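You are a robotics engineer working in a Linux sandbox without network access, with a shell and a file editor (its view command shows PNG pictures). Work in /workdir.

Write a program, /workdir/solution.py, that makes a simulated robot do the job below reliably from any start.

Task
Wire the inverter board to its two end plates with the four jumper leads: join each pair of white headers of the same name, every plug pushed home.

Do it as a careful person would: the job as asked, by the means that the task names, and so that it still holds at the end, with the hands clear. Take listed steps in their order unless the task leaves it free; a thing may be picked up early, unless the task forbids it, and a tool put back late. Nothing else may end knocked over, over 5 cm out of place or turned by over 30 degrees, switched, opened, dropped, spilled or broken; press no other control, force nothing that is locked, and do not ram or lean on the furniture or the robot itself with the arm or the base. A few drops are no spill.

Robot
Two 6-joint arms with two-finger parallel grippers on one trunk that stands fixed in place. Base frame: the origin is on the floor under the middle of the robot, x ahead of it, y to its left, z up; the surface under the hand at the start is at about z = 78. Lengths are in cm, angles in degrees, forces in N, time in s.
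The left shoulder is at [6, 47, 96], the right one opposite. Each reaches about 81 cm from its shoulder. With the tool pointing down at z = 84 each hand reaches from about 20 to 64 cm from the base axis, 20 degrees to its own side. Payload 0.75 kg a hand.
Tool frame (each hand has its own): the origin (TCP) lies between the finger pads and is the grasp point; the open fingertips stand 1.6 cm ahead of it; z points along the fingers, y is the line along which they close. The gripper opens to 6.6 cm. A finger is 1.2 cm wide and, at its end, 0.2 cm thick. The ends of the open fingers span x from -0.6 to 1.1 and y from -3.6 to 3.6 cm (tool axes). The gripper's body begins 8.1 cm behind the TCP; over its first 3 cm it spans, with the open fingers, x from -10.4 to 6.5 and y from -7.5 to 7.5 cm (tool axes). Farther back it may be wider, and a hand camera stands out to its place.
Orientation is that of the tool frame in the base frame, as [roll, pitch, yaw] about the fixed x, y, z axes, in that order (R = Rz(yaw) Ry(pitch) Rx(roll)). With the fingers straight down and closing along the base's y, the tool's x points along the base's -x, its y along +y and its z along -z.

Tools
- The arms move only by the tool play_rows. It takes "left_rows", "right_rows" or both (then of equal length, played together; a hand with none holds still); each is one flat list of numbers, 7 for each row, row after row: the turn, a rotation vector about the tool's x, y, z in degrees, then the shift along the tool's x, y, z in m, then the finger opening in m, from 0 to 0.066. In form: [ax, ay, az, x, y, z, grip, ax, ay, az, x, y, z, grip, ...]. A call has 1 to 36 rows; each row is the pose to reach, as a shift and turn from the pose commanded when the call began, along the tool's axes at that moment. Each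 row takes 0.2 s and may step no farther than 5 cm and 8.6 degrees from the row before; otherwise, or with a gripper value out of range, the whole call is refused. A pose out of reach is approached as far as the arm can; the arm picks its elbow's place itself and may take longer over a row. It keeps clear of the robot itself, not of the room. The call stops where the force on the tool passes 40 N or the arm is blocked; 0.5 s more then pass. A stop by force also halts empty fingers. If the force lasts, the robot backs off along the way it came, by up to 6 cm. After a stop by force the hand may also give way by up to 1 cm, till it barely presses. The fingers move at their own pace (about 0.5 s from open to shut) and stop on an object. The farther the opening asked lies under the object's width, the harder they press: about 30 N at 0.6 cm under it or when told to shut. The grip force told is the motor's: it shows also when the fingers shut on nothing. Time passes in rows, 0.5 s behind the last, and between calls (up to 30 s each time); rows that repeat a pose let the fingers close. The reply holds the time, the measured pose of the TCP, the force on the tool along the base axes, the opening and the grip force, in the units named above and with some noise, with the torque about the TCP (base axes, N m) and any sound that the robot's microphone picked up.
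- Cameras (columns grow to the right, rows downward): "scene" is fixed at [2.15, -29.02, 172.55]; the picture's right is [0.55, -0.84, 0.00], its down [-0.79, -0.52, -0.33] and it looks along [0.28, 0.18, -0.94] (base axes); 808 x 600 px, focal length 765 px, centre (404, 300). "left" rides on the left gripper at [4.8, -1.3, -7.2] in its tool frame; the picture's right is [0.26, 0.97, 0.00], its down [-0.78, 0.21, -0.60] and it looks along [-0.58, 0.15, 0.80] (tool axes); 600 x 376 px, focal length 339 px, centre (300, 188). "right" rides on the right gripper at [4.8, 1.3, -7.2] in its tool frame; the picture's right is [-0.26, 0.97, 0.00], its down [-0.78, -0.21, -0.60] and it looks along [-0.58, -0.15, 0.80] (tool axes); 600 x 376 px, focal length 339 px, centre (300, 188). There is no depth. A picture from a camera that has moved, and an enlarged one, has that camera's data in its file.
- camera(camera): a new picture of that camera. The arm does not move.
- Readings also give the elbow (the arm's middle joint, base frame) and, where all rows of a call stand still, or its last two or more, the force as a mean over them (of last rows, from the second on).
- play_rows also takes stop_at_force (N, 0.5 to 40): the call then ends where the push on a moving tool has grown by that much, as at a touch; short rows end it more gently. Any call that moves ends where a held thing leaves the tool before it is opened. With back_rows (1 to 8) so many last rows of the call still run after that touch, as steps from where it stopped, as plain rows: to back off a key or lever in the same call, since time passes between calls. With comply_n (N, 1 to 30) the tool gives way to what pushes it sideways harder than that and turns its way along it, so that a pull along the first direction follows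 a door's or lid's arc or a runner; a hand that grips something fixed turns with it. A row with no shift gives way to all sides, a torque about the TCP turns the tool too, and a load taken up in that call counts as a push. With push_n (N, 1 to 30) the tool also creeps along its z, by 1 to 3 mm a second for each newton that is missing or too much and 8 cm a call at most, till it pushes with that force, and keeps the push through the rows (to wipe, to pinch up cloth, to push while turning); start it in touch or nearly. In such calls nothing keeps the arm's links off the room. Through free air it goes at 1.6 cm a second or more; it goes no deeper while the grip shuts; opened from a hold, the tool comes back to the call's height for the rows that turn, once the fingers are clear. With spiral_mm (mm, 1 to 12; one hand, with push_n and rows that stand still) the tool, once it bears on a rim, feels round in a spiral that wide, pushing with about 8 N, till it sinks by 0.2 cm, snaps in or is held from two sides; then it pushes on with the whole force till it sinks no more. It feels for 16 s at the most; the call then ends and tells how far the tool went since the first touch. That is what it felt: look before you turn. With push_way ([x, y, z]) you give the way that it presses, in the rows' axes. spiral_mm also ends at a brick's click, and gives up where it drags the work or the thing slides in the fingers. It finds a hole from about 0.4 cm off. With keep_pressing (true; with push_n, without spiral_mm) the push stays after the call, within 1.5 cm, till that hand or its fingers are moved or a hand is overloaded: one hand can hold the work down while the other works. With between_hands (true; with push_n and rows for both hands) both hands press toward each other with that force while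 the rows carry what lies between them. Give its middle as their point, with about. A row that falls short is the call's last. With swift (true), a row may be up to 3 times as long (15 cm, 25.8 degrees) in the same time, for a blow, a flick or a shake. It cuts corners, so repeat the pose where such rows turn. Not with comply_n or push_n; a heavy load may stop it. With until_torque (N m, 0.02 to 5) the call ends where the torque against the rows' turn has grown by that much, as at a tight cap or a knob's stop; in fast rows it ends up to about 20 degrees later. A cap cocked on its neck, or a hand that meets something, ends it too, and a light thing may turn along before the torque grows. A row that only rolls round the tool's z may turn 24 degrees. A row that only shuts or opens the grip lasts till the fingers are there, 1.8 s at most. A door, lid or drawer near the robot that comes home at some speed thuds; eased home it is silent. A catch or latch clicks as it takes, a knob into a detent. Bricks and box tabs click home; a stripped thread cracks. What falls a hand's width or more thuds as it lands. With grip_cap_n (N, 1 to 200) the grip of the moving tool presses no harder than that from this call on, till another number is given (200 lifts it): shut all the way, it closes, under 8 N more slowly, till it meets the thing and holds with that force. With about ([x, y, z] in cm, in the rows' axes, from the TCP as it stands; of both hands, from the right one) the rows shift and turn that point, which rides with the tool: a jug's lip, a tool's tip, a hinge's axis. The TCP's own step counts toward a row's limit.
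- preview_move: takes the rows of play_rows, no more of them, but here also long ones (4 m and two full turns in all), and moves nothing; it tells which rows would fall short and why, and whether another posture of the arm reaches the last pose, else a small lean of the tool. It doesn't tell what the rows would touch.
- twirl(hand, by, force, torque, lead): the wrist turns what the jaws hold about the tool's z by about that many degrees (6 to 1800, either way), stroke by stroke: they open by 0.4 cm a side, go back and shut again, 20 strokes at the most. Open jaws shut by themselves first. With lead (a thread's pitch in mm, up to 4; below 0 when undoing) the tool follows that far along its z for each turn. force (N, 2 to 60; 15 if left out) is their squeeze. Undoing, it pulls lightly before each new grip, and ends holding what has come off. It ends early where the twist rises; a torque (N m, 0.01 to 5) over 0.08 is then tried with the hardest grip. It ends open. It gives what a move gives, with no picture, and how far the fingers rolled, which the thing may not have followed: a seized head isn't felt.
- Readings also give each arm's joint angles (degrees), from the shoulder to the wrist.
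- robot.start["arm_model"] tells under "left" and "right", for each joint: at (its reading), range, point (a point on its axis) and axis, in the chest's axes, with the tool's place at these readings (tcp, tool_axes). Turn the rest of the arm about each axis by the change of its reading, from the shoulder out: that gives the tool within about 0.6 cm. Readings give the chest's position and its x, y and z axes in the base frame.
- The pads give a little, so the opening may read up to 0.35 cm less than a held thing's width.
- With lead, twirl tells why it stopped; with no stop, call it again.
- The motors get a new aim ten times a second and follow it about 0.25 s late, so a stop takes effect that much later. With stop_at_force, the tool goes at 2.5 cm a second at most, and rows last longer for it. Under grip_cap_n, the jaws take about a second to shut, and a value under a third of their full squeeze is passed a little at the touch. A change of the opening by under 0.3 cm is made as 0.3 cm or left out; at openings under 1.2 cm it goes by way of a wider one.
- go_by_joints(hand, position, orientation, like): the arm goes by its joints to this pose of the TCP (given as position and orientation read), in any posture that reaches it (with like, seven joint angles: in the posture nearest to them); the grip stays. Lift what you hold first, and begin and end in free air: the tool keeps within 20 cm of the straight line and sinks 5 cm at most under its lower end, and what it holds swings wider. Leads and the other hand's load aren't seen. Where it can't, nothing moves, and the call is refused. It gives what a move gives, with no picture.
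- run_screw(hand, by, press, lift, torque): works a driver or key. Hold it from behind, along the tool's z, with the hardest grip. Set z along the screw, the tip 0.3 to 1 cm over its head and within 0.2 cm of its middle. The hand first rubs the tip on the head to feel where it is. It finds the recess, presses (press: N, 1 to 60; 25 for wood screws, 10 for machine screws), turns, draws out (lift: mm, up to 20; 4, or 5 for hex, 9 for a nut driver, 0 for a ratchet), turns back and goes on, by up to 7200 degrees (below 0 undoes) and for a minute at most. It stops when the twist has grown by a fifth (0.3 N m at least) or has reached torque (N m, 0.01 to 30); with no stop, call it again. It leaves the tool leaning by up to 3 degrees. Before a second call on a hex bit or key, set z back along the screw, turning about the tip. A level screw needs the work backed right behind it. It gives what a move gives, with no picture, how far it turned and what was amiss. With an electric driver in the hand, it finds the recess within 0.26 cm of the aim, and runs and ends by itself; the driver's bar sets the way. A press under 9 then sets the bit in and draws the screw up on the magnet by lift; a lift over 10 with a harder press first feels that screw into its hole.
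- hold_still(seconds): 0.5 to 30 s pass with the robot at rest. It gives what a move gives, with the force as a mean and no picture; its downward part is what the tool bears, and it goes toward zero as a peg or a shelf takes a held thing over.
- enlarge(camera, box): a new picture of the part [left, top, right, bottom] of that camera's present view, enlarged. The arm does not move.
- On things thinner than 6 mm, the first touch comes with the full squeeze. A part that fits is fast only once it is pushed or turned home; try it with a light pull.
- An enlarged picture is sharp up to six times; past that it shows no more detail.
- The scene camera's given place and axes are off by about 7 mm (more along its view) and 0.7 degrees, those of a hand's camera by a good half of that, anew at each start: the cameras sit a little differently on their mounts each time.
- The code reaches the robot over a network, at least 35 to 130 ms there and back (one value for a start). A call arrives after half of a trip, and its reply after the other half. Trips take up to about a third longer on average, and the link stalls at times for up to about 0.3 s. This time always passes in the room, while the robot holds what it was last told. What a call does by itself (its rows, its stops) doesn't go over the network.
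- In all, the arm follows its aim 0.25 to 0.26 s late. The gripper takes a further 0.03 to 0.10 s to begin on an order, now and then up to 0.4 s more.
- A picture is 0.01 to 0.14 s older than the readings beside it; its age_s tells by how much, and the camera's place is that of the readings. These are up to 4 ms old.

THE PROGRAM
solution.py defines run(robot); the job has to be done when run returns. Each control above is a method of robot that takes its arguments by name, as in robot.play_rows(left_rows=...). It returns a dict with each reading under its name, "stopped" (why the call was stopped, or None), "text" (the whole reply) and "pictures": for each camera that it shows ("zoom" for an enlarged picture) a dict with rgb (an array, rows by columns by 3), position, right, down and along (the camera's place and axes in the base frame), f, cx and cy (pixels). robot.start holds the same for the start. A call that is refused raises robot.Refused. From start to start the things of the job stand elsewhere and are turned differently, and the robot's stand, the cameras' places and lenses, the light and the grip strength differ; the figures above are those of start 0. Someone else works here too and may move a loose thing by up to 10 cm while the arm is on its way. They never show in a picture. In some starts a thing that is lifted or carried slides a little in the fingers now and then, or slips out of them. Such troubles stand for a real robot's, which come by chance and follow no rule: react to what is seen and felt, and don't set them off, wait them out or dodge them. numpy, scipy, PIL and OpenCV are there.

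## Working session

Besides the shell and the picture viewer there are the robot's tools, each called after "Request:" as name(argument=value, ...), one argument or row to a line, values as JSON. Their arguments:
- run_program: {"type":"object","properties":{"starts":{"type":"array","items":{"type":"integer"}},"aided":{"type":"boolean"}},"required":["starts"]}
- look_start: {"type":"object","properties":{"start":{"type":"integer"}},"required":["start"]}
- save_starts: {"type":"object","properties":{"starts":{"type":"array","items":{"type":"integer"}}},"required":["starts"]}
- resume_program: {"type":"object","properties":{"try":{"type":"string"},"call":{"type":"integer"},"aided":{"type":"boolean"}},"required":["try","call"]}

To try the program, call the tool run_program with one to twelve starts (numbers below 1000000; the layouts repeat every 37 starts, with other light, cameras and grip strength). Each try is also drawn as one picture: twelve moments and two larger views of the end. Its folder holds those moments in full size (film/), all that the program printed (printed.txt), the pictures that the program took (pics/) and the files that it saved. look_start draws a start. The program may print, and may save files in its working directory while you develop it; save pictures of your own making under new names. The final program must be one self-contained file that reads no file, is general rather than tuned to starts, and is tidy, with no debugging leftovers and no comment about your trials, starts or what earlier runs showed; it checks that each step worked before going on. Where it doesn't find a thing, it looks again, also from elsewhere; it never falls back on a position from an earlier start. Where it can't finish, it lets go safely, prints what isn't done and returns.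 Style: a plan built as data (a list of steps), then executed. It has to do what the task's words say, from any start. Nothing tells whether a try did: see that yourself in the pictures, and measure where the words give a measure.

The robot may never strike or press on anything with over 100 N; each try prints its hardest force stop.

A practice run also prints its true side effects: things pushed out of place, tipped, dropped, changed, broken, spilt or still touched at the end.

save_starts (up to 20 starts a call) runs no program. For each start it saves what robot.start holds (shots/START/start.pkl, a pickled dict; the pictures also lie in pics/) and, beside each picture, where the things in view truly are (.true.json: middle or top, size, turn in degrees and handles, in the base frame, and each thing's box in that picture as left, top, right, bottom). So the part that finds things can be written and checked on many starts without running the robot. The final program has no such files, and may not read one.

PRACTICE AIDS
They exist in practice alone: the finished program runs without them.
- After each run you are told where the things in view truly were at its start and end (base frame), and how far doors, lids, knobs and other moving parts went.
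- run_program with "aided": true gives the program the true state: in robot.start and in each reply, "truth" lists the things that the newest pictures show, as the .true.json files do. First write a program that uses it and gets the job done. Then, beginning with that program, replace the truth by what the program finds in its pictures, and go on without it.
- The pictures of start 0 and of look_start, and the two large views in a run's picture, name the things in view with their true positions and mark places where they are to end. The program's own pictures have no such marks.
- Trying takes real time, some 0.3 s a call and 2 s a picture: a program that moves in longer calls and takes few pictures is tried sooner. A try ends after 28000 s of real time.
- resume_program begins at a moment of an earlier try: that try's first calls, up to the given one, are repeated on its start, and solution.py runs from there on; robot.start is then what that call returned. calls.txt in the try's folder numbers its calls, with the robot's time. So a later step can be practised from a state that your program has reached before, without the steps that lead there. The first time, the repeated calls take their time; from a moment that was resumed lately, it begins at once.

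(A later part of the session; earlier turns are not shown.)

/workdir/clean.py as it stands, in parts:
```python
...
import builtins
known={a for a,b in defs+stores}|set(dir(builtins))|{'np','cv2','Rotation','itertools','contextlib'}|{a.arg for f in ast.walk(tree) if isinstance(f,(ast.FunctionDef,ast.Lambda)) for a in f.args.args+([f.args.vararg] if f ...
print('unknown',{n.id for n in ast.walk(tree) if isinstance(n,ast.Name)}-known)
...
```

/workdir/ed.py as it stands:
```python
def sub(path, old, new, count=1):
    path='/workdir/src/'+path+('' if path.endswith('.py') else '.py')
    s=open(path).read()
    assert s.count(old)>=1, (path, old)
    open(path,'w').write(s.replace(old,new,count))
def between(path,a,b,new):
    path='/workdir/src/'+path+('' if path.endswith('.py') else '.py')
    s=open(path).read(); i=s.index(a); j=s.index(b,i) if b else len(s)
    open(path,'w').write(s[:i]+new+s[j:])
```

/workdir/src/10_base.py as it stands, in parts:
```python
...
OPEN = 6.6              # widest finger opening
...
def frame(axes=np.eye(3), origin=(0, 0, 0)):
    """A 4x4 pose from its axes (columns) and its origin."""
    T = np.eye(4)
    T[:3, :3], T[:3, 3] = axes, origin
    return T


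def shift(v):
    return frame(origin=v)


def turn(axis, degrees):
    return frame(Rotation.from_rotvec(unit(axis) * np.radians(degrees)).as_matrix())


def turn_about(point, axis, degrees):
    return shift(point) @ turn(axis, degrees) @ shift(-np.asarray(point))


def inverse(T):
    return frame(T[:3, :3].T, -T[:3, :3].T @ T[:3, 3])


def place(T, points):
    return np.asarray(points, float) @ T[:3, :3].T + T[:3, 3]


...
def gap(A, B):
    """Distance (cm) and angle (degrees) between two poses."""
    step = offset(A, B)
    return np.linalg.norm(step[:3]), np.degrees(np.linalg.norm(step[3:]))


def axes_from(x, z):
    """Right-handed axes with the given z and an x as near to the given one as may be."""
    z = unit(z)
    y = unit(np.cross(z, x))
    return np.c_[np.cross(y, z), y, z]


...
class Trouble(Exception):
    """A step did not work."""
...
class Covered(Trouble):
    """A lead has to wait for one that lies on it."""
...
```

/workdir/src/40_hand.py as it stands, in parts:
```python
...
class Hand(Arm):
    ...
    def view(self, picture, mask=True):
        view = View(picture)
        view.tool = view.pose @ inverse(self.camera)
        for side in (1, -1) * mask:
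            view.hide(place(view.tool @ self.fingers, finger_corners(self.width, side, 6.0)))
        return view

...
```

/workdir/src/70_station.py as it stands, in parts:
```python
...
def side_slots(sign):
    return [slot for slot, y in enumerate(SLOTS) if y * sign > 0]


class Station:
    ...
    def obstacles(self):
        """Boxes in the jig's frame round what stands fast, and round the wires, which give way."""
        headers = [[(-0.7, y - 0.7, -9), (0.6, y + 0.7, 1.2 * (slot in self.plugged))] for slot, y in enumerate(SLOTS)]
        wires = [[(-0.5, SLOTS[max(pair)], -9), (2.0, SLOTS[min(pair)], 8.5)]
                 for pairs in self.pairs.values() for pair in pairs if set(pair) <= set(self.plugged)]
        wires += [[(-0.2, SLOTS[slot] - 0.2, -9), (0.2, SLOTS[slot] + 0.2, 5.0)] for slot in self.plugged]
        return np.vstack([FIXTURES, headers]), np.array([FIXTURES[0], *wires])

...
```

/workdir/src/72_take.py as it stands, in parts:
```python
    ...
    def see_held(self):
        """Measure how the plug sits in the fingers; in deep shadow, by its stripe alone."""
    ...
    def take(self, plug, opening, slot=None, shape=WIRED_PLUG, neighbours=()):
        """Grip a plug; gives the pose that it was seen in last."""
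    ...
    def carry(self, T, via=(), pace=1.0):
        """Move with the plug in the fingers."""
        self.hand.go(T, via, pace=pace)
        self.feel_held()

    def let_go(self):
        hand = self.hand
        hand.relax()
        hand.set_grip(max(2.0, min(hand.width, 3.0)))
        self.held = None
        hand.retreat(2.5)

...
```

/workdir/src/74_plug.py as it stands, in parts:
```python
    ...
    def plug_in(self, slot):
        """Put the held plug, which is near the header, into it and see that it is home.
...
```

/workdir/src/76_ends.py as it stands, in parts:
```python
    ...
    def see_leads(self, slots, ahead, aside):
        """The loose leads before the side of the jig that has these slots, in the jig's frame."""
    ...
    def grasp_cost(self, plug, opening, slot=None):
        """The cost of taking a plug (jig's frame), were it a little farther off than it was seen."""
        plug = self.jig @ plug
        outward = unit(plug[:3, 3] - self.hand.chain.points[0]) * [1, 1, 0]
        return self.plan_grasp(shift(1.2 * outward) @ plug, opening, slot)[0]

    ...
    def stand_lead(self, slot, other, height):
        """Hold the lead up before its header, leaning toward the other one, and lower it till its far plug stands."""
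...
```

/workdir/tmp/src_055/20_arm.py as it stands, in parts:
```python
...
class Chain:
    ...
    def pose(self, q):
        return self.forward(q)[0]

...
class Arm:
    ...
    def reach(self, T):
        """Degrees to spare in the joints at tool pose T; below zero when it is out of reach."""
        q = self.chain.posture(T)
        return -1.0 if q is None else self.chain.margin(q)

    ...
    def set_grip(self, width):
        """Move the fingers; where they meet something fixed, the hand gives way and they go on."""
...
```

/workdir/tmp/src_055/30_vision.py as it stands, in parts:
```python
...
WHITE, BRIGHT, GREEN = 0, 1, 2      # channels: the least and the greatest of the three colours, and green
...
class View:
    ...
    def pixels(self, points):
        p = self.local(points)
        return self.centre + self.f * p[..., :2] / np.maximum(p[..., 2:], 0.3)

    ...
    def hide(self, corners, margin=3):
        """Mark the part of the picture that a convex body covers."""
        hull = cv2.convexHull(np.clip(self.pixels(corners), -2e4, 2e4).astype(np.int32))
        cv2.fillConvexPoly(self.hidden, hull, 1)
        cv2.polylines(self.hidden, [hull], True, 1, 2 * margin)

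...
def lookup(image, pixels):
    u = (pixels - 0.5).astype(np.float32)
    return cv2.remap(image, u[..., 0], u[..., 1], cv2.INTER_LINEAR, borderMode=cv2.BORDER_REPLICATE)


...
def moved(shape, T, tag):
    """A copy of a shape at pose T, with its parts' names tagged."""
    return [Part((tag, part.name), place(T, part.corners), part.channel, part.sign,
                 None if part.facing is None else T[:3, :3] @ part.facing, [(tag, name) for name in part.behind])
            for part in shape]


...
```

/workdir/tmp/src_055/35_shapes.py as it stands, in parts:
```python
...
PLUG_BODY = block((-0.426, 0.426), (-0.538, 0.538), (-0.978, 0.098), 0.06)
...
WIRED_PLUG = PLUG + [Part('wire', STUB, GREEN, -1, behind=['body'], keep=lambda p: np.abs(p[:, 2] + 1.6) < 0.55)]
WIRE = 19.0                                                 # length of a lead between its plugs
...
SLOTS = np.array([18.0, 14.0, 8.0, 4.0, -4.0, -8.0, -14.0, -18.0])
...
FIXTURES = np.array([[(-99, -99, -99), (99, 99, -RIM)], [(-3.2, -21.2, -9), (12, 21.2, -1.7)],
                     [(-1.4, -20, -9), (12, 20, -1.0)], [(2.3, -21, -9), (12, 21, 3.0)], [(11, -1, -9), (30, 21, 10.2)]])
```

View /workdir/tmp/m.png

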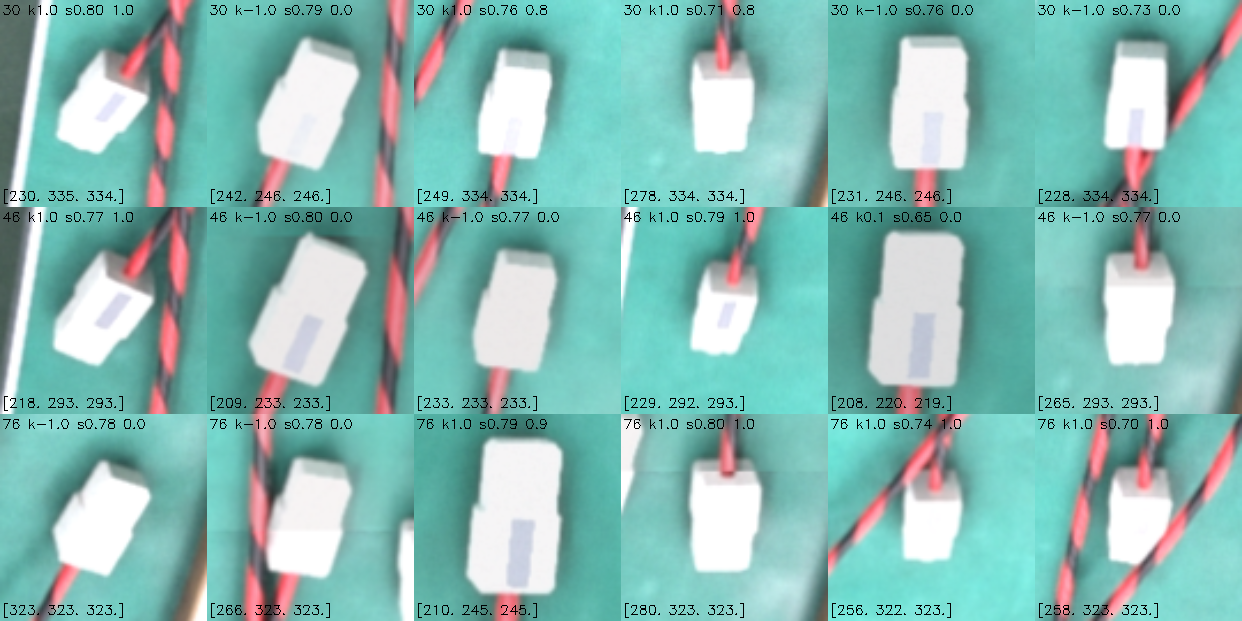

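```bash
cd /workdir; cat > tmp/e.py <<'EOF'
from ed import sub, between
sub('55_leads', '''def find_plugs(ground''', '''def stripe_shade(view, plug):
    """How light the middle of a plug's key side is, against its margins."""
    face = np.array([[(0.43, y, z) for z in np.linspace(-0.7, -0.15, 5)] for y in (0, -0.34, 0.34)])
    shades = lookup(view.channels[GREEN], view.pixels(place(plug, face))).mean(1)
    return shades[0] / (shades[1:].min() + 1)


def key_up(plug):
    return plug[2, 0] > 0.55


def turned_up(plug):
    return frame(axes_from(Z, plug[:3, 2]), plug[:3, 3])


def find_plugs(ground''')
between('74_plug', "        face = np.array([[(0.43", "        view.hide(place(plug.pose, PLUG_BODY))", "")
sub('74_plug', "shades[0] < 0.92 * shades[1:].min()", "stripe_shade(view, plug.pose) < 0.92")
sub('55_leads', '''        self.plugs, self.wire = plugs, wire
''', '''        if any(map(key_up, plugs)):     # glare can wash out the stripe of one of them
            plugs = [turned_up(T) if T[2, 0] < -0.8 else T for T in plugs]
        self.plugs, self.wire = plugs, wire
''')
sub('55_leads', '''        T, eye = inverse(jig) @ found.pose, place(inverse(jig), view.eye)
''', '''        T, eye = inverse(jig) @ found.pose, place(inverse(jig), view.eye)
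        if not key_up(T) and stripe_shade(view, jig @ turned_up(T)) < 0.97:
            T = turned_up(T)
''')
sub('70_station', "HOME = 0.1 ", "ROLL, ROLL_HEIGHT = 70, 4.8                         # how far, and how high up, a plug is rolled to tip its lead over\nHOME = 0.1 ")
sub('70_station', '''def lies_flat(plug):''', '''def rolled(plug, share=1.0):
    """A plug's pose lifted and rolled about its length, with its top toward the robot."""
    return shift(ROLL_HEIGHT * Z) @ turn_about(plug[:3, 3], plug[:3, 2] * np.sign(plug[1, 2]), -ROLL * share) @ plug


def lies_flat(plug):''')
between('76_ends', "    def better_place", "    def stand_lead", '''    def roll_cost(self, plug):
        """The cost of rolling a lead over by a plug that lies here (jig's frame)."""
        hand, poses = self.hand, [rolled(plug, share) @ grasp(10) for share in (0, 0.5, 1)]
        spare = min(hand.reach(self.jig @ T) for T in poses)
        room = min(hand.room(T, self.obstacles()[0]) for T in poses)
        return (max(0, 22 - spare) / 12) ** 2 + abs(plug[0, 3] + 8) / 2 if spare > 3 and room > 0.3 else np.inf

    @staticmethod
    def better_place(plug, others, cost_at):
        """The best place to drag a lead to by this plug, for what is to be done there: cost and pose."""
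        options = [(np.inf, None)]
        for veer, far in itertools.product((-38, -24, -12, 0, 12, 24, 38), (0, 2, 6, 10, 14, 18)):
            T = turn_about(place(plug, -WIRE * Z), Z, veer) @ plug @ shift(far * Z)
            if -13.5 < T[0, 3] < -4.5 and abs(T[1, 3]) < max(30, abs(plug[1, 3]) + 1):
                crowded = max(0, 2.4 - np.linalg.norm(others - T[:2, 3], axis=1).min())
                options.append((cost_at(T) + 0.04 * far + abs(veer) / 40 + 3 * crowded, T))
        return min(options, key=lambda option: option[0])

    def plug_options(self, lead, plug, others, pair, wanted):
        """The ways to begin with this plug. A lead's outer plug goes to the end plate, its inner one to the board."""
        slot, awkward = pair[int(plug[1, 2] * SLOTS[pair[0]] < 0)], plug[1, 2] * self.hand.sign < 0
        body = place(plug, -0.6 * Z)
        off_plate = np.linalg.norm(body - np.clip(body, *FIXTURES[1]))
        free = min(np.linalg.norm(others - body[:2], axis=1).min(), off_plate - 0.2)
        opening = float(np.clip(2 * free - 1.0, 1.6, 2.2))
        apart = np.linalg.norm(lead.course[:, None] - others, axis=2).min(1)
        crossing = np.linalg.norm(lead.course[apart < 0.35] - plug[:2, 3], axis=1).min(initial=30)
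        failures = sum(gap(plug, T)[0] < 1.5 for T in self.tried)
        cost = (10 * bool(lead.under) + 4 * max(0, 1.7 - free) + 8 / (crossing + 3) + 4 * awkward
                + 8 * max(0, 1.4 - off_plate) + 2.5 * failures - 0.03 * plug[0, 3] + 25 * (not wanted))
        if not key_up(plug):
            roll = max((90, 180, 270), key=lambda roll: (plug @ turn(Z, roll))[2, 0])
            plug = plug @ turn(Z, roll)
            there, T = self.better_place(plug, others, self.roll_cost)
            return [Pick(cost + 15 + there + self.grasp_cost(plug, opening), lead, plug, opening, None, T, roll)]
        direct = self.grasp_cost(plug, opening, slot) + 2.5 * failures
        options = [Pick(cost + direct, lead, plug, opening, slot, None, 0)]
        if direct > 1.5 and wanted:
            there, T = self.better_place(plug, others, lambda T: self.grasp_cost(T, 2.2, slot) + 3 * (gap(T, plug)[0] < 1))
            options.append(Pick(cost + 0.7 + there + self.grasp_cost(plug, opening), lead, plug, opening, None, T, 0))
        return options

    def choose_plug(self, leads, pair, count):
        """The best plug to begin with, if it can be of the count leads that lie farthest to the pair's side."""
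        options = []
        for rank, lead in enumerate(sorted(leads, key=lambda lead: -SLOTS[pair[0]] * lead.wire[:, 1].mean())):
            others = np.vstack([other.course for other in leads if other is not lead] + [[[99, 99]]])
            for plug in lead.plugs:
                options += self.plug_options(lead, plug, others, pair, rank < count)
        DBG('options', [(round(float(o.cost), 2), o.plug[:2, 3], o.place is not None, o.roll) for o in options if o.cost < 35])
        pick = min(options, key=lambda option: option.cost, default=None)
        if pick is None or pick.cost == np.inf:
            raise Trouble('no loose lead was found within reach')
        return pick

    def move_lead(self, pick):
        """Drag the lead that is held to its better place; one that is not key side up is given a quarter turn there."""
        hand = self.hand
        held = inverse(self.jig @ pick.plug) @ hand.pose
        there = self.jig @ pick.place
        self.carry(shift(1.5 * Z) @ hand.pose)
        self.carry(shift(1.5 * Z) @ there @ held, pace=1.5)
        if pick.roll:
            for share in 0, 0.5, 1:
                self.carry(rolled(there, share) @ held)
            hand.set_grip(OPEN)
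        else:
            self.carry(shift(0.4 * Z) @ there @ held)
        self.let_go()

''')
between('76_ends', "        for _ in range(4):\n            leads = self.see_leads", "        self.see_held()\n        self.carry(shift(2 * Z)", '''        for _ in range(6):
            leads = self.see_leads(side_slots(SLOTS[pair[0]]), *standpoint)
            pick = self.choose_plug(leads, pair, count)
            if pick.lead.under and patient:
                raise Covered('a lead of the other side lies on top')
            neighbours = [inverse(pick.plug) @ T for lead in leads for T in lead.plugs if 0.5 < gap(T, pick.plug)[0] < 8]
            shape = moved(BLANK_PLUG, turn(Z, -pick.roll), 'rolled') if pick.roll else WIRED_PLUG
            self.tried.append(pick.plug)
            self.take(self.jig @ pick.plug, pick.opening, pick.slot, shape, neighbours)
            if pick.slot is not None:
                break
            self.move_lead(pick)
            self.tried.pop()
        else:
            raise Trouble('the lead does not come within reach')
''')
sub('76_ends', "self.stand_lead(slot, sum(pair) - slot, 13)\n        self.plug_in(slot)", "self.stand_lead(pick.slot, sum(pair) - pick.slot, 13)\n        self.plug_in(pick.slot)")
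sub('35_shapes', "WIRE = 19.0 ", "BLANK_PLUG = [part for part in WIRED_PLUG if part.name != 'stripe']\nWIRE = 19.0 ")
sub('70_station', '''

def grasp(lean''', '''
# A way to begin with a loose plug: the opening that fits round it, and either its slot or a place to move its lead
# to first. Where it is not key side up, plug has its axes turned by roll, so that x is that of the face on top.
Pick = collections.namedtuple('Pick', 'cost lead plug opening slot place roll')


def grasp(lean''')
sub('10_base', "import contextlib", "import collections\nimport contextlib")
sub('72_take', "hand.set_grip(max(2.0, min(hand.width, 3.0)))", "hand.set_grip(max(2.0, hand.grip))")
EOF
PYTHONPATH=. python3 tmp/e.py; sed -i "s/'itertools','contextlib'}/'itertools','contextlib','collections','least_squares'}/" clean.py; python3 clean.py; grep -n "def let_go" -A8 src/72_take.py; git -C /workdir status >/dev/null 2>&1; diff <(grep -n "let_go" tmp/src_055/*.py | wc -l) <(grep -n "let_go" src/*.py | wc -l)
```

```text
unused [('survey', 1880)]
unknown set()
1940 lines; long: []
136:    def let_go(self):
137-        hand = self.hand
138-        hand.relax()
139-        hand.set_grip(max(2.0, hand.grip))
140-        self.held = None
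141-        hand.retreat(2.5)
142-
143-    def put_back(self):
144-        """Put the held plug down where it was taken."""
```

Request:
save_starts(
  starts=[67,69],
)

```text
shots/67: start.pkl, pics/000_scene.true.json, pics/000_right.true.json, pics/000_left.true.json
shots/69: start.pkl, pics/000_scene.true.json, pics/000_right.true.json, pics/000_left.true.json
```

```bash
cd /workdir && ls && wc -l src/* && cat build.sh && cat src/90_dev.py
```

```text
an1.py
an2.py
an3.py
build.sh
cal.py
calfing.py
calhead.py
calplug.py
clean.py
cross1.py
cross2.py
cross3.py
cross4.py
cross5.py
e1.py
e2.py
e3.py
e4.py
ed.py
ends.py
exp.py
exp_full.py
expl.py
ins.py
ins2.py
kin.py
layouts.py
lib.py
lib0.py
mkenter.sh
mont.py
pics
plotlay.py
proto.py
pushes.py
res.py
runs
scanlib.py
shots
show.py
solution.py
src
st.sh
start0
stops.py
t1.py
t10.py
t11.py
t12.py
t13.py
t14.py
t15.py
t16.py
t17.py
t18.py
t19.py
t2.py
t20.py
t3.py
t4.py
t5.py
t6.py
t7.py
t8.py
t_jig.py
t_leads.py
tmp
tr.sh
   107 src/10_base.py
   229 src/20_arm.py
   233 src/30_vision.py
    63 src/35_shapes.py
    84 src/40_hand.py
    75 src/50_jig.py
   264 src/55_leads.py
   172 src/70_station.py
   156 src/72_take.py
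   295 src/74_plug.py
   188 src/76_ends.py
   103 src/80_plan.py
   101 src/90_dev.py
  2070 total
#!/bin/bash
cd /workdir; cat src/[1-8]*.py src/90_dev.py ${1:-exp.py} > solution.py


# ================= dev only
import pickle, time, traceback
np.set_printoptions(precision=2, suppress=True, linewidth=200)
LOG = []
def note(tag, **kw): LOG.append((tag, kw))
STATIONS = []
def snapshot():
    import copy
    return copy.deepcopy([({k: v for k, v in s.__dict__.items() if k not in ('hand', 'lookouts')},
                           {k: v for k, v in s.hand.__dict__.items() if k not in ('robot', 'chain', 'reply')}) for s in STATIONS])
def restore(robot, run, call):
    """stations as they stood just before call+1 of that run"""
    log = pickle.load(open(f'/workdir/runs/{run}/log.pkl', 'rb'))
    state = next(r[1] for t, r in log if t == 'state' and r[0] == call)
    now = robot.start; robot.start = log[0][1]; LOG[0] = log[0]; robot.n = call
    job = Job(robot); job.pairs.update(state[0][0]['pairs']); job.plugged.update(state[0][0]['plugged'])
    for s, (a, b) in zip(job.stations.values(), state):
        s.__dict__.update({k: v for k, v in a.items() if k not in ('pairs', 'plugged')}); s.hand.__dict__.update(b); s.hand.reply = now; STATIONS.append(s)
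    return job
class Spy:
    def __init__(s, robot):
        s._r = robot; s.start = robot.start; s.Refused = robot.Refused; s.n = 0; s.tag = ''
        LOG.append(('start', dict(robot.start)))
    def __getattr__(s, name):
        f = getattr(s._r, name)
        def call(**kw):
            LOG.append(('state', (s.n, snapshot())))
            r = f(**kw); s.n += 1
            d = {k: v for k, v in r.items() if k != 'truth'}
            d['call'] = s.n; d['name'] = name; d['args'] = {k: v for k, v in kw.items()}
            if 'truth' in r: d['truth'] = [t for t in r['truth'] if 'jumper' in t['name']]
            if 'pictures' in d: d['pictures'] = {c: {**p, 'rgb': cv2.imencode('.jpg', np.asarray(p['rgb'], np.uint8)[:, :, ::-1], [cv2.IMWRITE_JPEG_QUALITY, 96])[1]} for c, p in d['pictures'].items()}
            LOG.append((s.tag or name, d))
            return r
        return call
import builtins
TRACE = []
def print(*a, **k):
    import io; b = io.StringIO(); builtins.print(*a, file=b, **k); TRACE.append(b.getvalue())
    if ROBOT[0] is None or LOUD[0] or not b.getvalue().startswith('['): builtins.print(*a, **k)
LOUD = [False]
def dev(body):
    def run(robot):
        spy = Spy(robot); ROBOT[0] = spy
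        try:
            body(spy)
        except Exception:
            print('at call', spy.n, ''.join(l for l in traceback.format_exc().splitlines(True) if '^^' not in l and '~~' not in l)[-500:])
        finally:
            open('trace.txt', 'w').write(''.join(TRACE))
            pickle.dump(LOG, open('log.pkl', 'wb'))
    return run
def tool(d, u, a):
    a = np.radians(a); z = -np.cos(a) * u + np.sin(a) * d; x = np.sin(a) * u + np.cos(a) * d
    return np.c_[x, np.cross(z, x), z]
def draw(view, items, name=None):
    im = view.rgb[:, :, ::-1].clip(0,255).astype(np.uint8).copy()
    im[view.hidden > 0] = im[view.hidden > 0] * 0.7 + np.array([60, 0, 0])
    for shape, T in items:
        o = Outline(view, shape, T); d = o.measure(2.5)
        for u, e in zip(o.pixels, d):
            cv2.circle(im, (int((u[0] - 0.5) * 8), int((u[1] - 0.5) * 8)), 6, (255, 0, 255) if abs(e) < 1.2 else (0, 255, 255), -1, cv2.LINE_AA, 3)
    if name:
        draw.n = getattr(draw, 'n', 0) + 1
        cv2.imwrite(f'dbg_{draw.n:03d}_{name}.png', im)
    return im
def show(T): return np.r_[T[:3, 3], np.degrees(rotvec(T))]
def showstep(s): return np.r_[s[:3], np.degrees(s[3:6])]

def extra(r): return [l[:90] for l in r['text'].split('\n') if not l.startswith(('left','right','chest','clock'))]
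def drawleads(v,J,leads,fits,k=16):
    g=Ground(v,J,(-20,4),(-38,38),0.3); im=lookup(v.rgb,g.pixels)[::-1,::-1,::-1].clip(0,255).astype(np.uint8).copy(); im[~g.seen[::-1,::-1]]//=3
    P=lambda p:(int((38-p[1])*k),int((4-p[0])*k))
    for n,l in enumerate(leads):
        col=[(255,255,0),(255,0,255),(0,255,255),(255,128,0),(0,255,0)][n%5]
        for p in l.wire[::3]: cv2.circle(im,P(p),1,col,-1)
        for T in l.plugs: cv2.arrowedLine(im,P(place(T,-Z)),P(place(T,Z*1.6)),col if T[2,0]>0.7 else (0,0,255),1,tipLength=0.2)
        cv2.putText(im,f'{n}:{l.merit:.2f} u{[leads.index(o) for o in l.under]}',P(l.wire[10+15*(n%4)]+[0.5,0]),0,0.5,col,1)
    for f in fits: cv2.putText(im,f'{f.score:.2f}',P(place(inverse(J),f.pose[:3,3])+[-1.6,1,0]),0,0.4,(255,255,255),1)
    return im
ROBOT=[None]
def DBG(tag,*a):
    r=ROBOT[0]
    if r is None: return
    n=r.n; pre=f'[{n}] {tag}'
    def save(im): cv2.imwrite(f'dbg_{n:03d}_{tag}.jpg',im,[cv2.IMWRITE_JPEG_QUALITY,88])
    if tag=='truth':
        if 'truth' in r.start:
            t=r.camera(camera='scene')['truth']
            print(pre,[(x['centre'],x['yaw'],x['tilt']) for x in t if x['name']=='white jumper plug' and 4<x['tilt']<80])
    elif tag=='leads':
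        save(drawleads(*a)); print(pre,len(a[3]),[(np.round(l.wire[38]),len(l.plugs),round(float(l.merit),2),len(l.under)) for l in a[2]])
    elif tag=='ends':
        save(draw(a[0],[(WIRED_PLUG,f.pose) for f in a[1]])); print(pre,[(f.pose[:3,3],f.pose[:3,2],f.pose[:3,0],round(float(f.score),2)) for f in a[1]],*a[2:])
    elif a and isinstance(a[0],View):
        view,shape,f,T=a[:4]; save(draw(view,[(shape,f.pose)]))
        if tag=='mating' and np.abs(show(T)/[.05,.05,.05,2,2,2]).max()<1 and f.score>0.8: return
        print(pre,f'{f.score:.2f}',show(T),*[np.round(x,2) for x in a[4:]])
    else: print(pre,*[np.round(x,2) if isinstance(x,(float,list)) and not (isinstance(x,list) and (not x or not np.isscalar(x[0]) or isinstance(x[0],str))) else x for x in a])
```

```bash
cd /workdir && cat src/76_ends.py src/80_plan.py
```

```text
    # ---- the two ends of a lead

    def hide_plugged(self, view, jig):
        """Keep the plugs that are in their headers from being taken for free ones."""
        for slot in self.plugged:
            view.hide(place(jig @ shift(SLOTS[slot] * Y) @ SEATED, np.vstack([PLUG_BODY, PLUG_NOSE])))

    def see_leads(self, slots, ahead, aside):
        """The loose leads before the side of the jig that has these slots, in the jig's frame."""
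        self.stand_by(ahead, aside if slots == self.slots else 18)
        area = place(self.jig, list(itertools.product(range(-16, 3, 2), range(-38, 39, 2), [-RIM])))
        view = self.hand.scan(area, 3)
        found = fit_jig(view, self.jig, slots, 3.0, self.plugged)
        if len(found.slots) < 5 or found.score < 0.7:
            found = max([found, *self.jig_fits(view, slots)], key=lambda f: f.score)
        DBG('jig', view, jig_shape(0, self.plugged), found, found.pose)
        if len(found.slots) < 4 or found.score < 0.45:
            raise Trouble('the jig was not found')
        self.hide_plugged(view, found.pose)
        return find_leads(view, found.pose)

    def grasp_cost(self, plug, opening, slot=None):
        """The cost of taking a plug (jig's frame), were it a little farther off than it was seen."""
        plug = self.jig @ plug
        outward = unit(plug[:3, 3] - self.hand.chain.points[0]) * [1, 1, 0]
        return self.plan_grasp(shift(1.2 * outward) @ plug, opening, slot)[0]

    def roll_cost(self, plug):
        """The cost of rolling a lead over by a plug that lies here (jig's frame)."""
        hand, poses = self.hand, [rolled(plug, share) @ grasp(10) for share in (0, 0.5, 1)]
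        spare = min(hand.reach(self.jig @ T) for T in poses)
        room = min(hand.room(T, self.obstacles()[0]) for T in poses)
        return (max(0, 22 - spare) / 12) ** 2 + abs(plug[0, 3] + 8) / 2 if spare > 3 and room > 0.3 else np.inf

    @staticmethod
    def better_place(plug, others, cost_at):
        """The best place to drag a lead to by this plug, for what is to be done there: cost and pose."""
        options = [(np.inf, None)]
        for veer, far in itertools.product((-38, -24, -12, 0, 12, 24, 38), (0, 2, 6, 10, 14, 18)):
            T = turn_about(place(plug, -WIRE * Z), Z, veer) @ plug @ shift(far * Z)
            if -13.5 < T[0, 3] < -4.5 and abs(T[1, 3]) < max(30, abs(plug[1, 3]) + 1):
                crowded = max(0, 2.4 - np.linalg.norm(others - T[:2, 3], axis=1).min())
                options.append((cost_at(T) + 0.04 * far + abs(veer) / 40 + 3 * crowded, T))
        return min(options, key=lambda option: option[0])

    def plug_options(self, lead, plug, others, pair, wanted):
        """The ways to begin with this plug. A lead's outer plug goes to the end plate, its inner one to the board."""
        slot, awkward = pair[int(plug[1, 2] * SLOTS[pair[0]] < 0)], plug[1, 2] * self.hand.sign < 0
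        body = place(plug, -0.6 * Z)
        off_plate = np.linalg.norm(body - np.clip(body, *FIXTURES[1]))
        free = min(np.linalg.norm(others - body[:2], axis=1).min(), off_plate - 0.2)
        opening = float(np.clip(2 * free - 1.0, 1.6, 2.2))
        apart = np.linalg.norm(lead.course[:, None] - others, axis=2).min(1)
        crossing = np.linalg.norm(lead.course[apart < 0.35] - plug[:2, 3], axis=1).min(initial=30)
        failures = sum(gap(plug, T)[0] < 1.5 for T in self.tried)
        cost = (10 * bool(lead.under) + 4 * max(0, 1.7 - free) + 8 / (crossing + 3) + 4 * awkward
                + 8 * max(0, 1.4 - off_plate) + 2.5 * failures - 0.03 * plug[0, 3] + 25 * (not wanted))
        if not key_up(plug):
            roll = max((90, 180, 270), key=lambda roll: (plug @ turn(Z, roll))[2, 0])
            plug = plug @ turn(Z, roll)
            there, T = self.better_place(plug, others, self.roll_cost)
            return [Pick(cost + 15 + there + self.grasp_cost(plug, opening), lead, plug, opening, None, T, roll)]
        direct = self.grasp_cost(plug, opening, slot) + 2.5 * failures
        options = [Pick(cost + direct, lead, plug, opening, slot, None, 0)]
        if direct > 1.5 and wanted:
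            there, T = self.better_place(plug, others, lambda T: self.grasp_cost(T, 2.2, slot) + 3 * (gap(T, plug)[0] < 1))
            options.append(Pick(cost + 0.7 + there + self.grasp_cost(plug, opening), lead, plug, opening, None, T, 0))
        return options

    def choose_plug(self, leads, pair, count):
        """The best plug to begin with, if it can be of the count leads that lie farthest to the pair's side."""
        options = []
        for rank, lead in enumerate(sorted(leads, key=lambda lead: -SLOTS[pair[0]] * lead.wire[:, 1].mean())):
            others = np.vstack([other.course for other in leads if other is not lead] + [[[99, 99]]])
            for plug in lead.plugs:
                options += self.plug_options(lead, plug, others, pair, rank < count)
        DBG('options', [(round(float(o.cost), 2), o.plug[:2, 3], o.place is not None, o.roll) for o in options if o.cost < 35])
        pick = min(options, key=lambda option: option.cost, default=None)
        if pick is None or pick.cost == np.inf:
            raise Trouble('no loose lead was found within reach')
        return pick

    def move_lead(self, pick):
        """Drag the lead that is held to its better place; one that is not key side up is given a quarter turn there."""
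        hand = self.hand
        held = inverse(self.jig @ pick.plug) @ hand.pose
        there = self.jig @ pick.place
        self.carry(shift(1.5 * Z) @ hand.pose)
        self.carry(shift(1.5 * Z) @ there @ held, pace=1.5)
        if pick.roll:
            for share in 0, 0.5, 1:
                self.carry(rolled(there, share) @ held)
            hand.set_grip(OPEN)
        else:
            self.carry(shift(0.4 * Z) @ there @ held)
        self.let_go()

    def stand_lead(self, slot, other, height):
        """Hold the lead up before its header, leaning toward the other one, and lower it till its far plug stands."""
        hand, header, toward = self.hand, self.header(slot), np.sign(SLOTS[other] - SLOTS[slot])

        def over(height, lean):
            return header @ shift([-7, 0, height]) @ turn(X, -lean * toward) @ SEATED @ inverse(self.held)

        lean = next((lean for lean in (25, 18, 12) if hand.reach(over(13, lean)) > 3), 6)
        height = next((h for h in range(height, 13, -2) if hand.reach(over(h, lean)) > 3), 13)
        tip = place(hand.pose, hand.TIP)
        out = np.array([min(tip[0], header[0, 3] - 9), tip[1], tip[2] + 1])
        self.carry(over(height, lean), [out, [out[0], out[1], header[2, 3] + height]], pace=2.0)
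        if height > 13:
            hand.wait(1.0)
            self.carry(over(13, lean))
        hand.renew_aim()
        hand.wait(1.0)
        self.carry(over(6, 0.6 * lean))
        DBG('truth')

    def first_end(self, pair, count, standpoint, patient):
        """Take a loose lead, stand its far plug in front of the jig and put its near plug into a header of the pair."""
        for _ in range(6):
            leads = self.see_leads(side_slots(SLOTS[pair[0]]), *standpoint)
            pick = self.choose_plug(leads, pair, count)
            if pick.lead.under and patient:
                raise Covered('a lead of the other side lies on top')
            neighbours = [inverse(pick.plug) @ T for lead in leads for T in lead.plugs if 0.5 < gap(T, pick.plug)[0] < 8]
            shape = moved(BLANK_PLUG, turn(Z, -pick.roll), 'rolled') if pick.roll else WIRED_PLUG
            self.tried.append(pick.plug)
            self.take(self.jig @ pick.plug, pick.opening, pick.slot, shape, neighbours)
            if pick.slot is not None:
                break
            self.move_lead(pick)
            self.tried.pop()
        else:
            raise Trouble('the lead does not come within reach')
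        self.see_held()
        self.carry(shift(2 * Z) @ self.hand.pose)
        self.stand_lead(pick.slot, sum(pair) - pick.slot, 13)
        self.plug_in(pick.slot)
        self.tried.clear()

    def stand_again(self, slot, other):
        """Draw a lead's first plug, so that its far plug can be stood anew, and put it in again."""
        self.pull_out(slot)
        self.carry(shift(12 * Z) @ self.hand.pose, pace=1.5)
        self.stand_lead(slot, other, 21)
        self.plug_in(slot)

    def find_free_end(self, slot, first):
        """The pose of the plug at the other end of the wire that rises from header first toward this slot."""
        hand, toward = self.hand, np.sign(SLOTS[slot] - SLOTS[first])
        rests = usual_rests(first, toward)
        for rest, veer, slant, distance in SEARCHES:
            vantage = hand.vantage((self.jig @ rests[rest])[:3, 3], place(turn(Z, veer * toward), X), slant, distance)
            if hand.reach(vantage) < 3:
                continue
            self.travel(vantage, OPEN)
            view = hand.look()
            seen = fit_jig(view, self.jig, side_slots(SLOTS[first]), 3.0, self.plugged)
            DBG('jig', view, jig_shape(0, self.plugged), seen, seen.pose, seen.slots)
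            jig = seen.pose if len(seen.slots) >= 3 and seen.score > 0.6 else self.jig
            self.hide_plugged(view, jig)
            for usual in jig @ rests[rest], jig @ rests[1 - rest]:
                for spot in standing_spots(view, usual):
                    near = hand.look(spot, 3.5)
                    found = find_standing(near, spot, usual)
                    if found is None:
                        continue
                    plug = inverse(jig) @ found.pose
                    DBG('ends', near, [found], plug[:3, 3])
                    off_boards = plug[0, 3] < -0.8 or abs(plug[1, 3]) > 20
                    if found.score > 0.68 and found.support('stripe') > 0.6 and plug[2, 2] < -0.2 and off_boards:
                        return self.jig @ plug
        raise Astray("the lead's free plug was not found before the jig")

    def second_end(self, slot, first):
        """Put the free plug of the lead that is in header first into this one."""
        plug = self.find_free_end(slot, first)
        if self.plan_grasp(plug, 2.1, slot)[0] == np.inf:
            raise Astray("the lead's free plug is out of reach")
        taken = self.take(plug, 2.1, slot)
        if taken[2, 2] > -0.12:
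            self.let_go()
            raise Astray("the plug lies flat, so it may be another lead's")
        self.jig = shift(offset(plug, taken)[:3]) @ self.jig
        self.see_held()
        self.carry(shift(3 * Z) @ self.hand.pose)
        self.plug_in(slot)


# ---------------------------------------------------------------- the job

SIDES = 'left', 'right'
ROUNDS = 3      # runs through the plan
TRIES = 3       # at one step in each round
STANDPOINTS = (-11.5, 36), (-14, 27), (-9, 42), (-7, 20)        # for the look at the leads, in the jig's frame

# Each step: what is done, on which side, and for which of that side's two leads.
PLAN = [('survey', 'left'), ('survey', 'right'),
        ('first_end', 'left', 0), ('second_end', 'left', 0), ('first_end', 'left', 1), ('second_end', 'left', 1),
        ('first_end', 'right', 0), ('second_end', 'right', 0), ('first_end', 'right', 1), ('second_end', 'right', 1),
        ('inspect', 'right'), ('inspect', 'left')]


class Job:
    """The steps of the plan. Each does only what is still missing, with one hand while the other keeps clear."""

    def __init__(self, robot):
        self.robot, self.pairs, self.plugged = robot, {}, {}
        self.stations = {side: Station(Hand(robot, side), self.pairs, self.plugged) for side in SIDES}
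        self.busy = list(self.stations.values())    # the hands that have not drawn back
        self.round = 0
        self.troubles = []                          # of the present step

    def turn_to(self, station):
        for other in self.busy:
            if other is not station:
                other.withdraw()
        self.busy = [station] if station else []
        return station

    def nearest(self, slot):
        """The hand to work at a header: that of its side, unless the other reaches it much better."""
        own, other = sorted(self.stations.values(), key=lambda station: slot not in station.slots)
        spare = [-1 if station.jig is None else max(station.spare(slot, 33), station.spare(slot, 44))
                 for station in (own, other)]
        return other if spare[0] < min(12, spare[1] - 5) else own

    def survey(self, side):
        if side not in self.pairs:
            station = self.turn_to(self.stations[side])
            station.find_jig()
            station.read_labels()

    def first_end(self, side, number):
        begun = [any(slot in self.plugged for slot in pair) for pair in self.pairs[side]]
        if not begun[number]:
            standpoint = STANDPOINTS[(self.round + len(self.troubles)) % len(STANDPOINTS)]
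            own, other = sorted(self.stations.values(), key=lambda station: station.hand.side != side)
            helped = self.round > 0 and len(self.troubles) == 1 and other.jig is not None
            station = self.turn_to(other if helped else own)
            station.first_end(self.pairs[side][number], begun.count(False), standpoint, patient=self.round == 0)

    def second_end(self, side, number):
        self.first_end(side, number)
        first, slot = sorted(self.pairs[side][number], key=lambda slot: slot not in self.plugged)
        if slot not in self.plugged:
            if self.troubles and (isinstance(self.troubles[-1], Astray) or len(self.troubles) == 2):
                self.turn_to(self.nearest(first)).stand_again(first, slot)
            self.turn_to(self.nearest(slot)).second_end(slot, first)

    def inspect(self, side):
        for slot in self.turn_to(self.stations[side]).inspect():
            self.turn_to(self.nearest(slot)).revisit(slot)

    def attempt(self, action, *what):
        """Do one step, beginning it afresh after a trouble; tells whether it is done."""
        self.troubles = []
        while len(self.troubles) < TRIES and not any(isinstance(trouble, Covered) for trouble in self.troubles):
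            try:
                with troubles_only(self.robot):
                    for station in self.busy if self.troubles else ():
                        station.back_off()
                    getattr(self, action)(*what)
                return True
            except Trouble as trouble:
                print(f'{action} {what}: {trouble}')
                DBG('TROUBLE', str(trouble))
                self.troubles.append(trouble)
        self.turn_to(None)
        return False

    def undone(self):
        unread = [f'the headers on the {side} were not told apart' for side in SIDES if side not in self.pairs]
        return unread + [f'header {slot + 1} from the left has no plug that is home'
                         for slot in range(len(SLOTS)) if not self.plugged.get(slot)]


def run(robot):
    job = Job(robot)
    STATIONS.extend(job.stations.values())  # dev
    for job.round in range(ROUNDS):
        held_up = set()
        for action, side, *number in PLAN:
            if side not in held_up and not job.attempt(action, side, *number):
                held_up.add(side)
        if not job.undone():
            break
    job.turn_to(None)
    for text in job.undone():
        print('not done:', text)
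```

```bash
cd /workdir && cat src/72_take.py
```

```text
    # ---- taking a plug

    def plan_grasp(self, plug, opening, slot=None, begun=None, drift=(0, 0, 0)):
        """The best way to take a plug, so that it can go into a slot if one is given: cost, lean and easing.

        The lean and easing that the hand has begun with are given up only for much better ones.
        drift is how far everything round the plug seems to have shifted as the hand came near.
        """
        hand, (fast, wires), to_jig = self.hand, self.obstacles(), inverse(shift(drift) @ self.jig)
        flat, options = lies_flat(plug), []
        level = flat and abs(plug[2, 1]) < 0.25
        leans = (15, 0, -18, 30) if slot is None else (42, 44, 38, 33, 26) if flat else (48, 41, 55, 62, 70)
        for lean in leans:
            spare_there = room_there = 99
            if slot is not None:
                spare_there = self.spare(slot, lean)
                room_there = hand.room(shift(SLOTS[slot] * Y) @ SEATED @ grasp(lean), FIXTURES)
            for easing in (0,) if level else (16, 24, 32) if flat else (0, 8, 16, 24):
                T = eased(plug, easing) @ grasp(lean)
                spare = min(hand.reach(T), hand.reach(T @ shift(-4.5 * Z)))
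                room = min(hand.room(to_jig @ T, fast), room_there)
                low = 0 if level else over_ground(T, opening, plug) - (0 if flat else 0.35)
                twists = slot is not None and not flat and hand.winds(T, self.header(slot) @ SEATED @ grasp(lean))
                cost = (abs(lean - leans[0]) / 25 + (easing / 16) ** 2 + (min(low, 0) / 0.2) ** 2
                        + 2 * max(0, 1.6 - room) ** 2 + (0.5 + flat) * max(0, 1 - hand.room(to_jig @ T, wires)) ** 2
                        + (max(0, 22 - spare) / 12) ** 2 + (max(0, 15 - spare_there) / 12) ** 2
                        + 2 * twists - 0.8 * ((lean, easing) == begun))
                options.append((cost if min(spare, spare_there) > 2 and room > 0 else np.inf, lean, easing))
        return min(options)

    def fit_plug(self, plug, shape, reach, neighbours=()):
        """The best fit of a plug near where it was; neighbours (in its frame) help to tell it from them."""
        view = self.hand.look(plug[:3, 3], 1.3 if reach > 1 else 4.0)
        ray, starts = unit(plug[:3, 3] - view.eye), [plug]
        if reach > 1:
            group = shape + [part for n, T in enumerate(neighbours) for part in moved(WIRED_PLUG, T, n)]
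            starts = [nudge(plug, np.r_[ray * depth, ray * np.radians(roll)])
                      for depth in (-1.3, 0, 1.3) for roll in (-8, 0, 8)]
            starts, reach = seek(view, group, starts, reach, 2), 0.4
        starts = [nudge(T, np.r_[ray * depth, ray * np.radians(roll)]) for T in starts
                  for depth in (-0.5, 0, 0.5) for roll in (-6, 0, 6)]
        fits = [fit([view], shape, T, (1, 8), (0.15, 0.1, 0.06, 0.03, 0.02)) for T in seek(view, shape, starts, reach, 3)]
        best = max(fits, key=lambda f: f.merit)  # dev
        DBG('plug', view, shape, best, inverse(plug) @ best.pose)
        return max(fits, key=lambda f: f.merit)

    def see_plug(self, plug, shape, reach, neighbours=()):
        """Find a plug again near where it was, with a wider search if need be."""
        for reach in reach, max(2.0, 1.4 * reach):
            best = self.fit_plug(plug, shape, reach, neighbours)
            if reach > 1 and 0.4 < best.score < 0.7:
                best = self.fit_plug(best.pose, shape, 0.7)
            whole = min(best.support('body'), best.support('nose')) > 0.8
            if best.score > 0.6 and (best.support('stripe', 1.0) > 0.5 or whole):
                return best.pose
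        raise Trouble('the plug is not where it was seen')

    def see_held(self):
        """Measure how the plug sits in the fingers; in deep shadow, by its stripe alone."""
        hand = self.hand
        self.feel_held()
        view = hand.look(place(hand.pose @ self.held, -0.1 * Z), 4.0)
        plug = view.tool @ self.held
        turned = range(-50, 51, 10)
        for shape, pitches, least in (PLUG, (0,), 0.55), (PLUG, turned, 0.55), (PLUG[2:], turned, 0.8):
            starts = [plug @ turn_about(PIVOT, Y, pitch) for pitch in pitches]
            fits = [fit([view], shape, T, (0.3, (5, 10, 5)), (0.12, 0.08, 0.05, 0.03, 0.02), axes=plug[:3, :3])
                    for T in seek(view, shape, starts, 0.8, 4)]
            best = max(fits, key=lambda f: f.merit)
            DBG('held', view, PLUG, best, inverse(plug) @ best.pose)
            if best.score > least and best.support('stripe') > 0.6:
                self.held = inverse(view.tool) @ best.pose
                return
        raise Trouble('the plug in the fingers cannot be made out')

    def feel_held(self):
        if self.hand.width < 0.55:
            self.held = None
            raise Trouble('the plug is not in the fingers')

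    def take(self, plug, opening, slot=None, shape=WIRED_PLUG, neighbours=()):
        """Grip a plug; gives the pose that it was seen in last."""
        hand, expected = self.hand, plug

        def planned(begun=None):
            cost, *way = self.plan_grasp(plug, opening, slot, begun, offset(expected, plug)[:3])
            DBG('grasp', cost, *way)
            if cost == np.inf:
                raise Trouble('the plug is out of reach')
            return way

        def tool(back, aside=0.0):
            depth = 0.33 - 0.5 * abs(np.sin(np.radians(lean))) if lies_flat(plug) else 0.12
            T = eased(plug, easing) @ grasp(lean, depth)
            T = shift(max(0, -over_ground(T, opening, plug) - 0.05) * Z) @ T
            return T @ inverse(hand.fingers) @ shift([aside, 0, -back])

        lean, easing = planned()
        self.travel(tool(4.5, 1.2), 3.0)
        if np.allclose(hand.fingers, np.eye(4)):
            hand.find_fingers()
        for _ in range(3):
            plug = self.see_plug(plug, shape, 3.2, neighbours)
            lean, easing = planned((lean, easing))
            if hand.swing(tool(2.2)) < 30:
                break
            hand.go(tool(4.0, 0.8), pace=1.0)
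        for _ in range(4):
            hand.go(tool(2.2), grip=opening, pace=1.0)
            plug, before = self.see_plug(plug, shape, 0.7), plug
            if gap(plug, before)[0] < 0.35:
                break
        hand.land(tool(0), tool(2.2))
        for tries in range(4):
            plug = self.see_plug(plug, shape, 0.5)
            miss = offset(hand.pose, tool(0))[:3]
            excess = np.abs(miss @ plug[:3, :3]) / [0.17, 0.35, 0.2]
            DBG('landed', -miss @ plug[:3, :3])
            if excess.max() < (1 if tries < 3 else 2):
                break
            if tries == 3 or excess[1] > 2:
                raise Trouble('the fingers do not get round the plug')
            hand.go(shift(0.5 * tries * miss) @ tool(0), pace=0.2)
        self.held, self.origin = inverse(hand.pose) @ eased(plug, easing), (hand.pose, plug)
        hand.set_grip(0.0)
        DBG('grip', hand.width, hand.reply[hand.side + '_grasp_force'])
        self.feel_held()
        return plug

    def carry(self, T, via=(), pace=1.0):
        """Move with the plug in the fingers."""
        self.hand.go(T, via, pace=pace)
        self.feel_held()

    def let_go(self):
        hand = self.hand
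        hand.relax()
        hand.set_grip(max(2.0, hand.grip))
        self.held = None
        hand.retreat(2.5)

    def put_back(self):
        """Put the held plug down where it was taken."""
        hand = self.hand
        try:
            if self.held is not None and self.origin is not None and hand.width > 0.55:
                tool, plug = self.origin
                tool = shift((max(lowest(plug) - lowest(tool @ self.held), 0) + 0.1) * Z) @ tool
                here, there = place(hand.pose, hand.TIP), place(tool, hand.TIP)
                via = [here + 2 * Z, [min(here[0], self.jig[0, 3] - 5), here[1], here[2] + 3], there + 3 * Z]
                hand.relax()
                self.carry(tool, via, pace=1.5)
                self.let_go()
        finally:
            self.held = None
```

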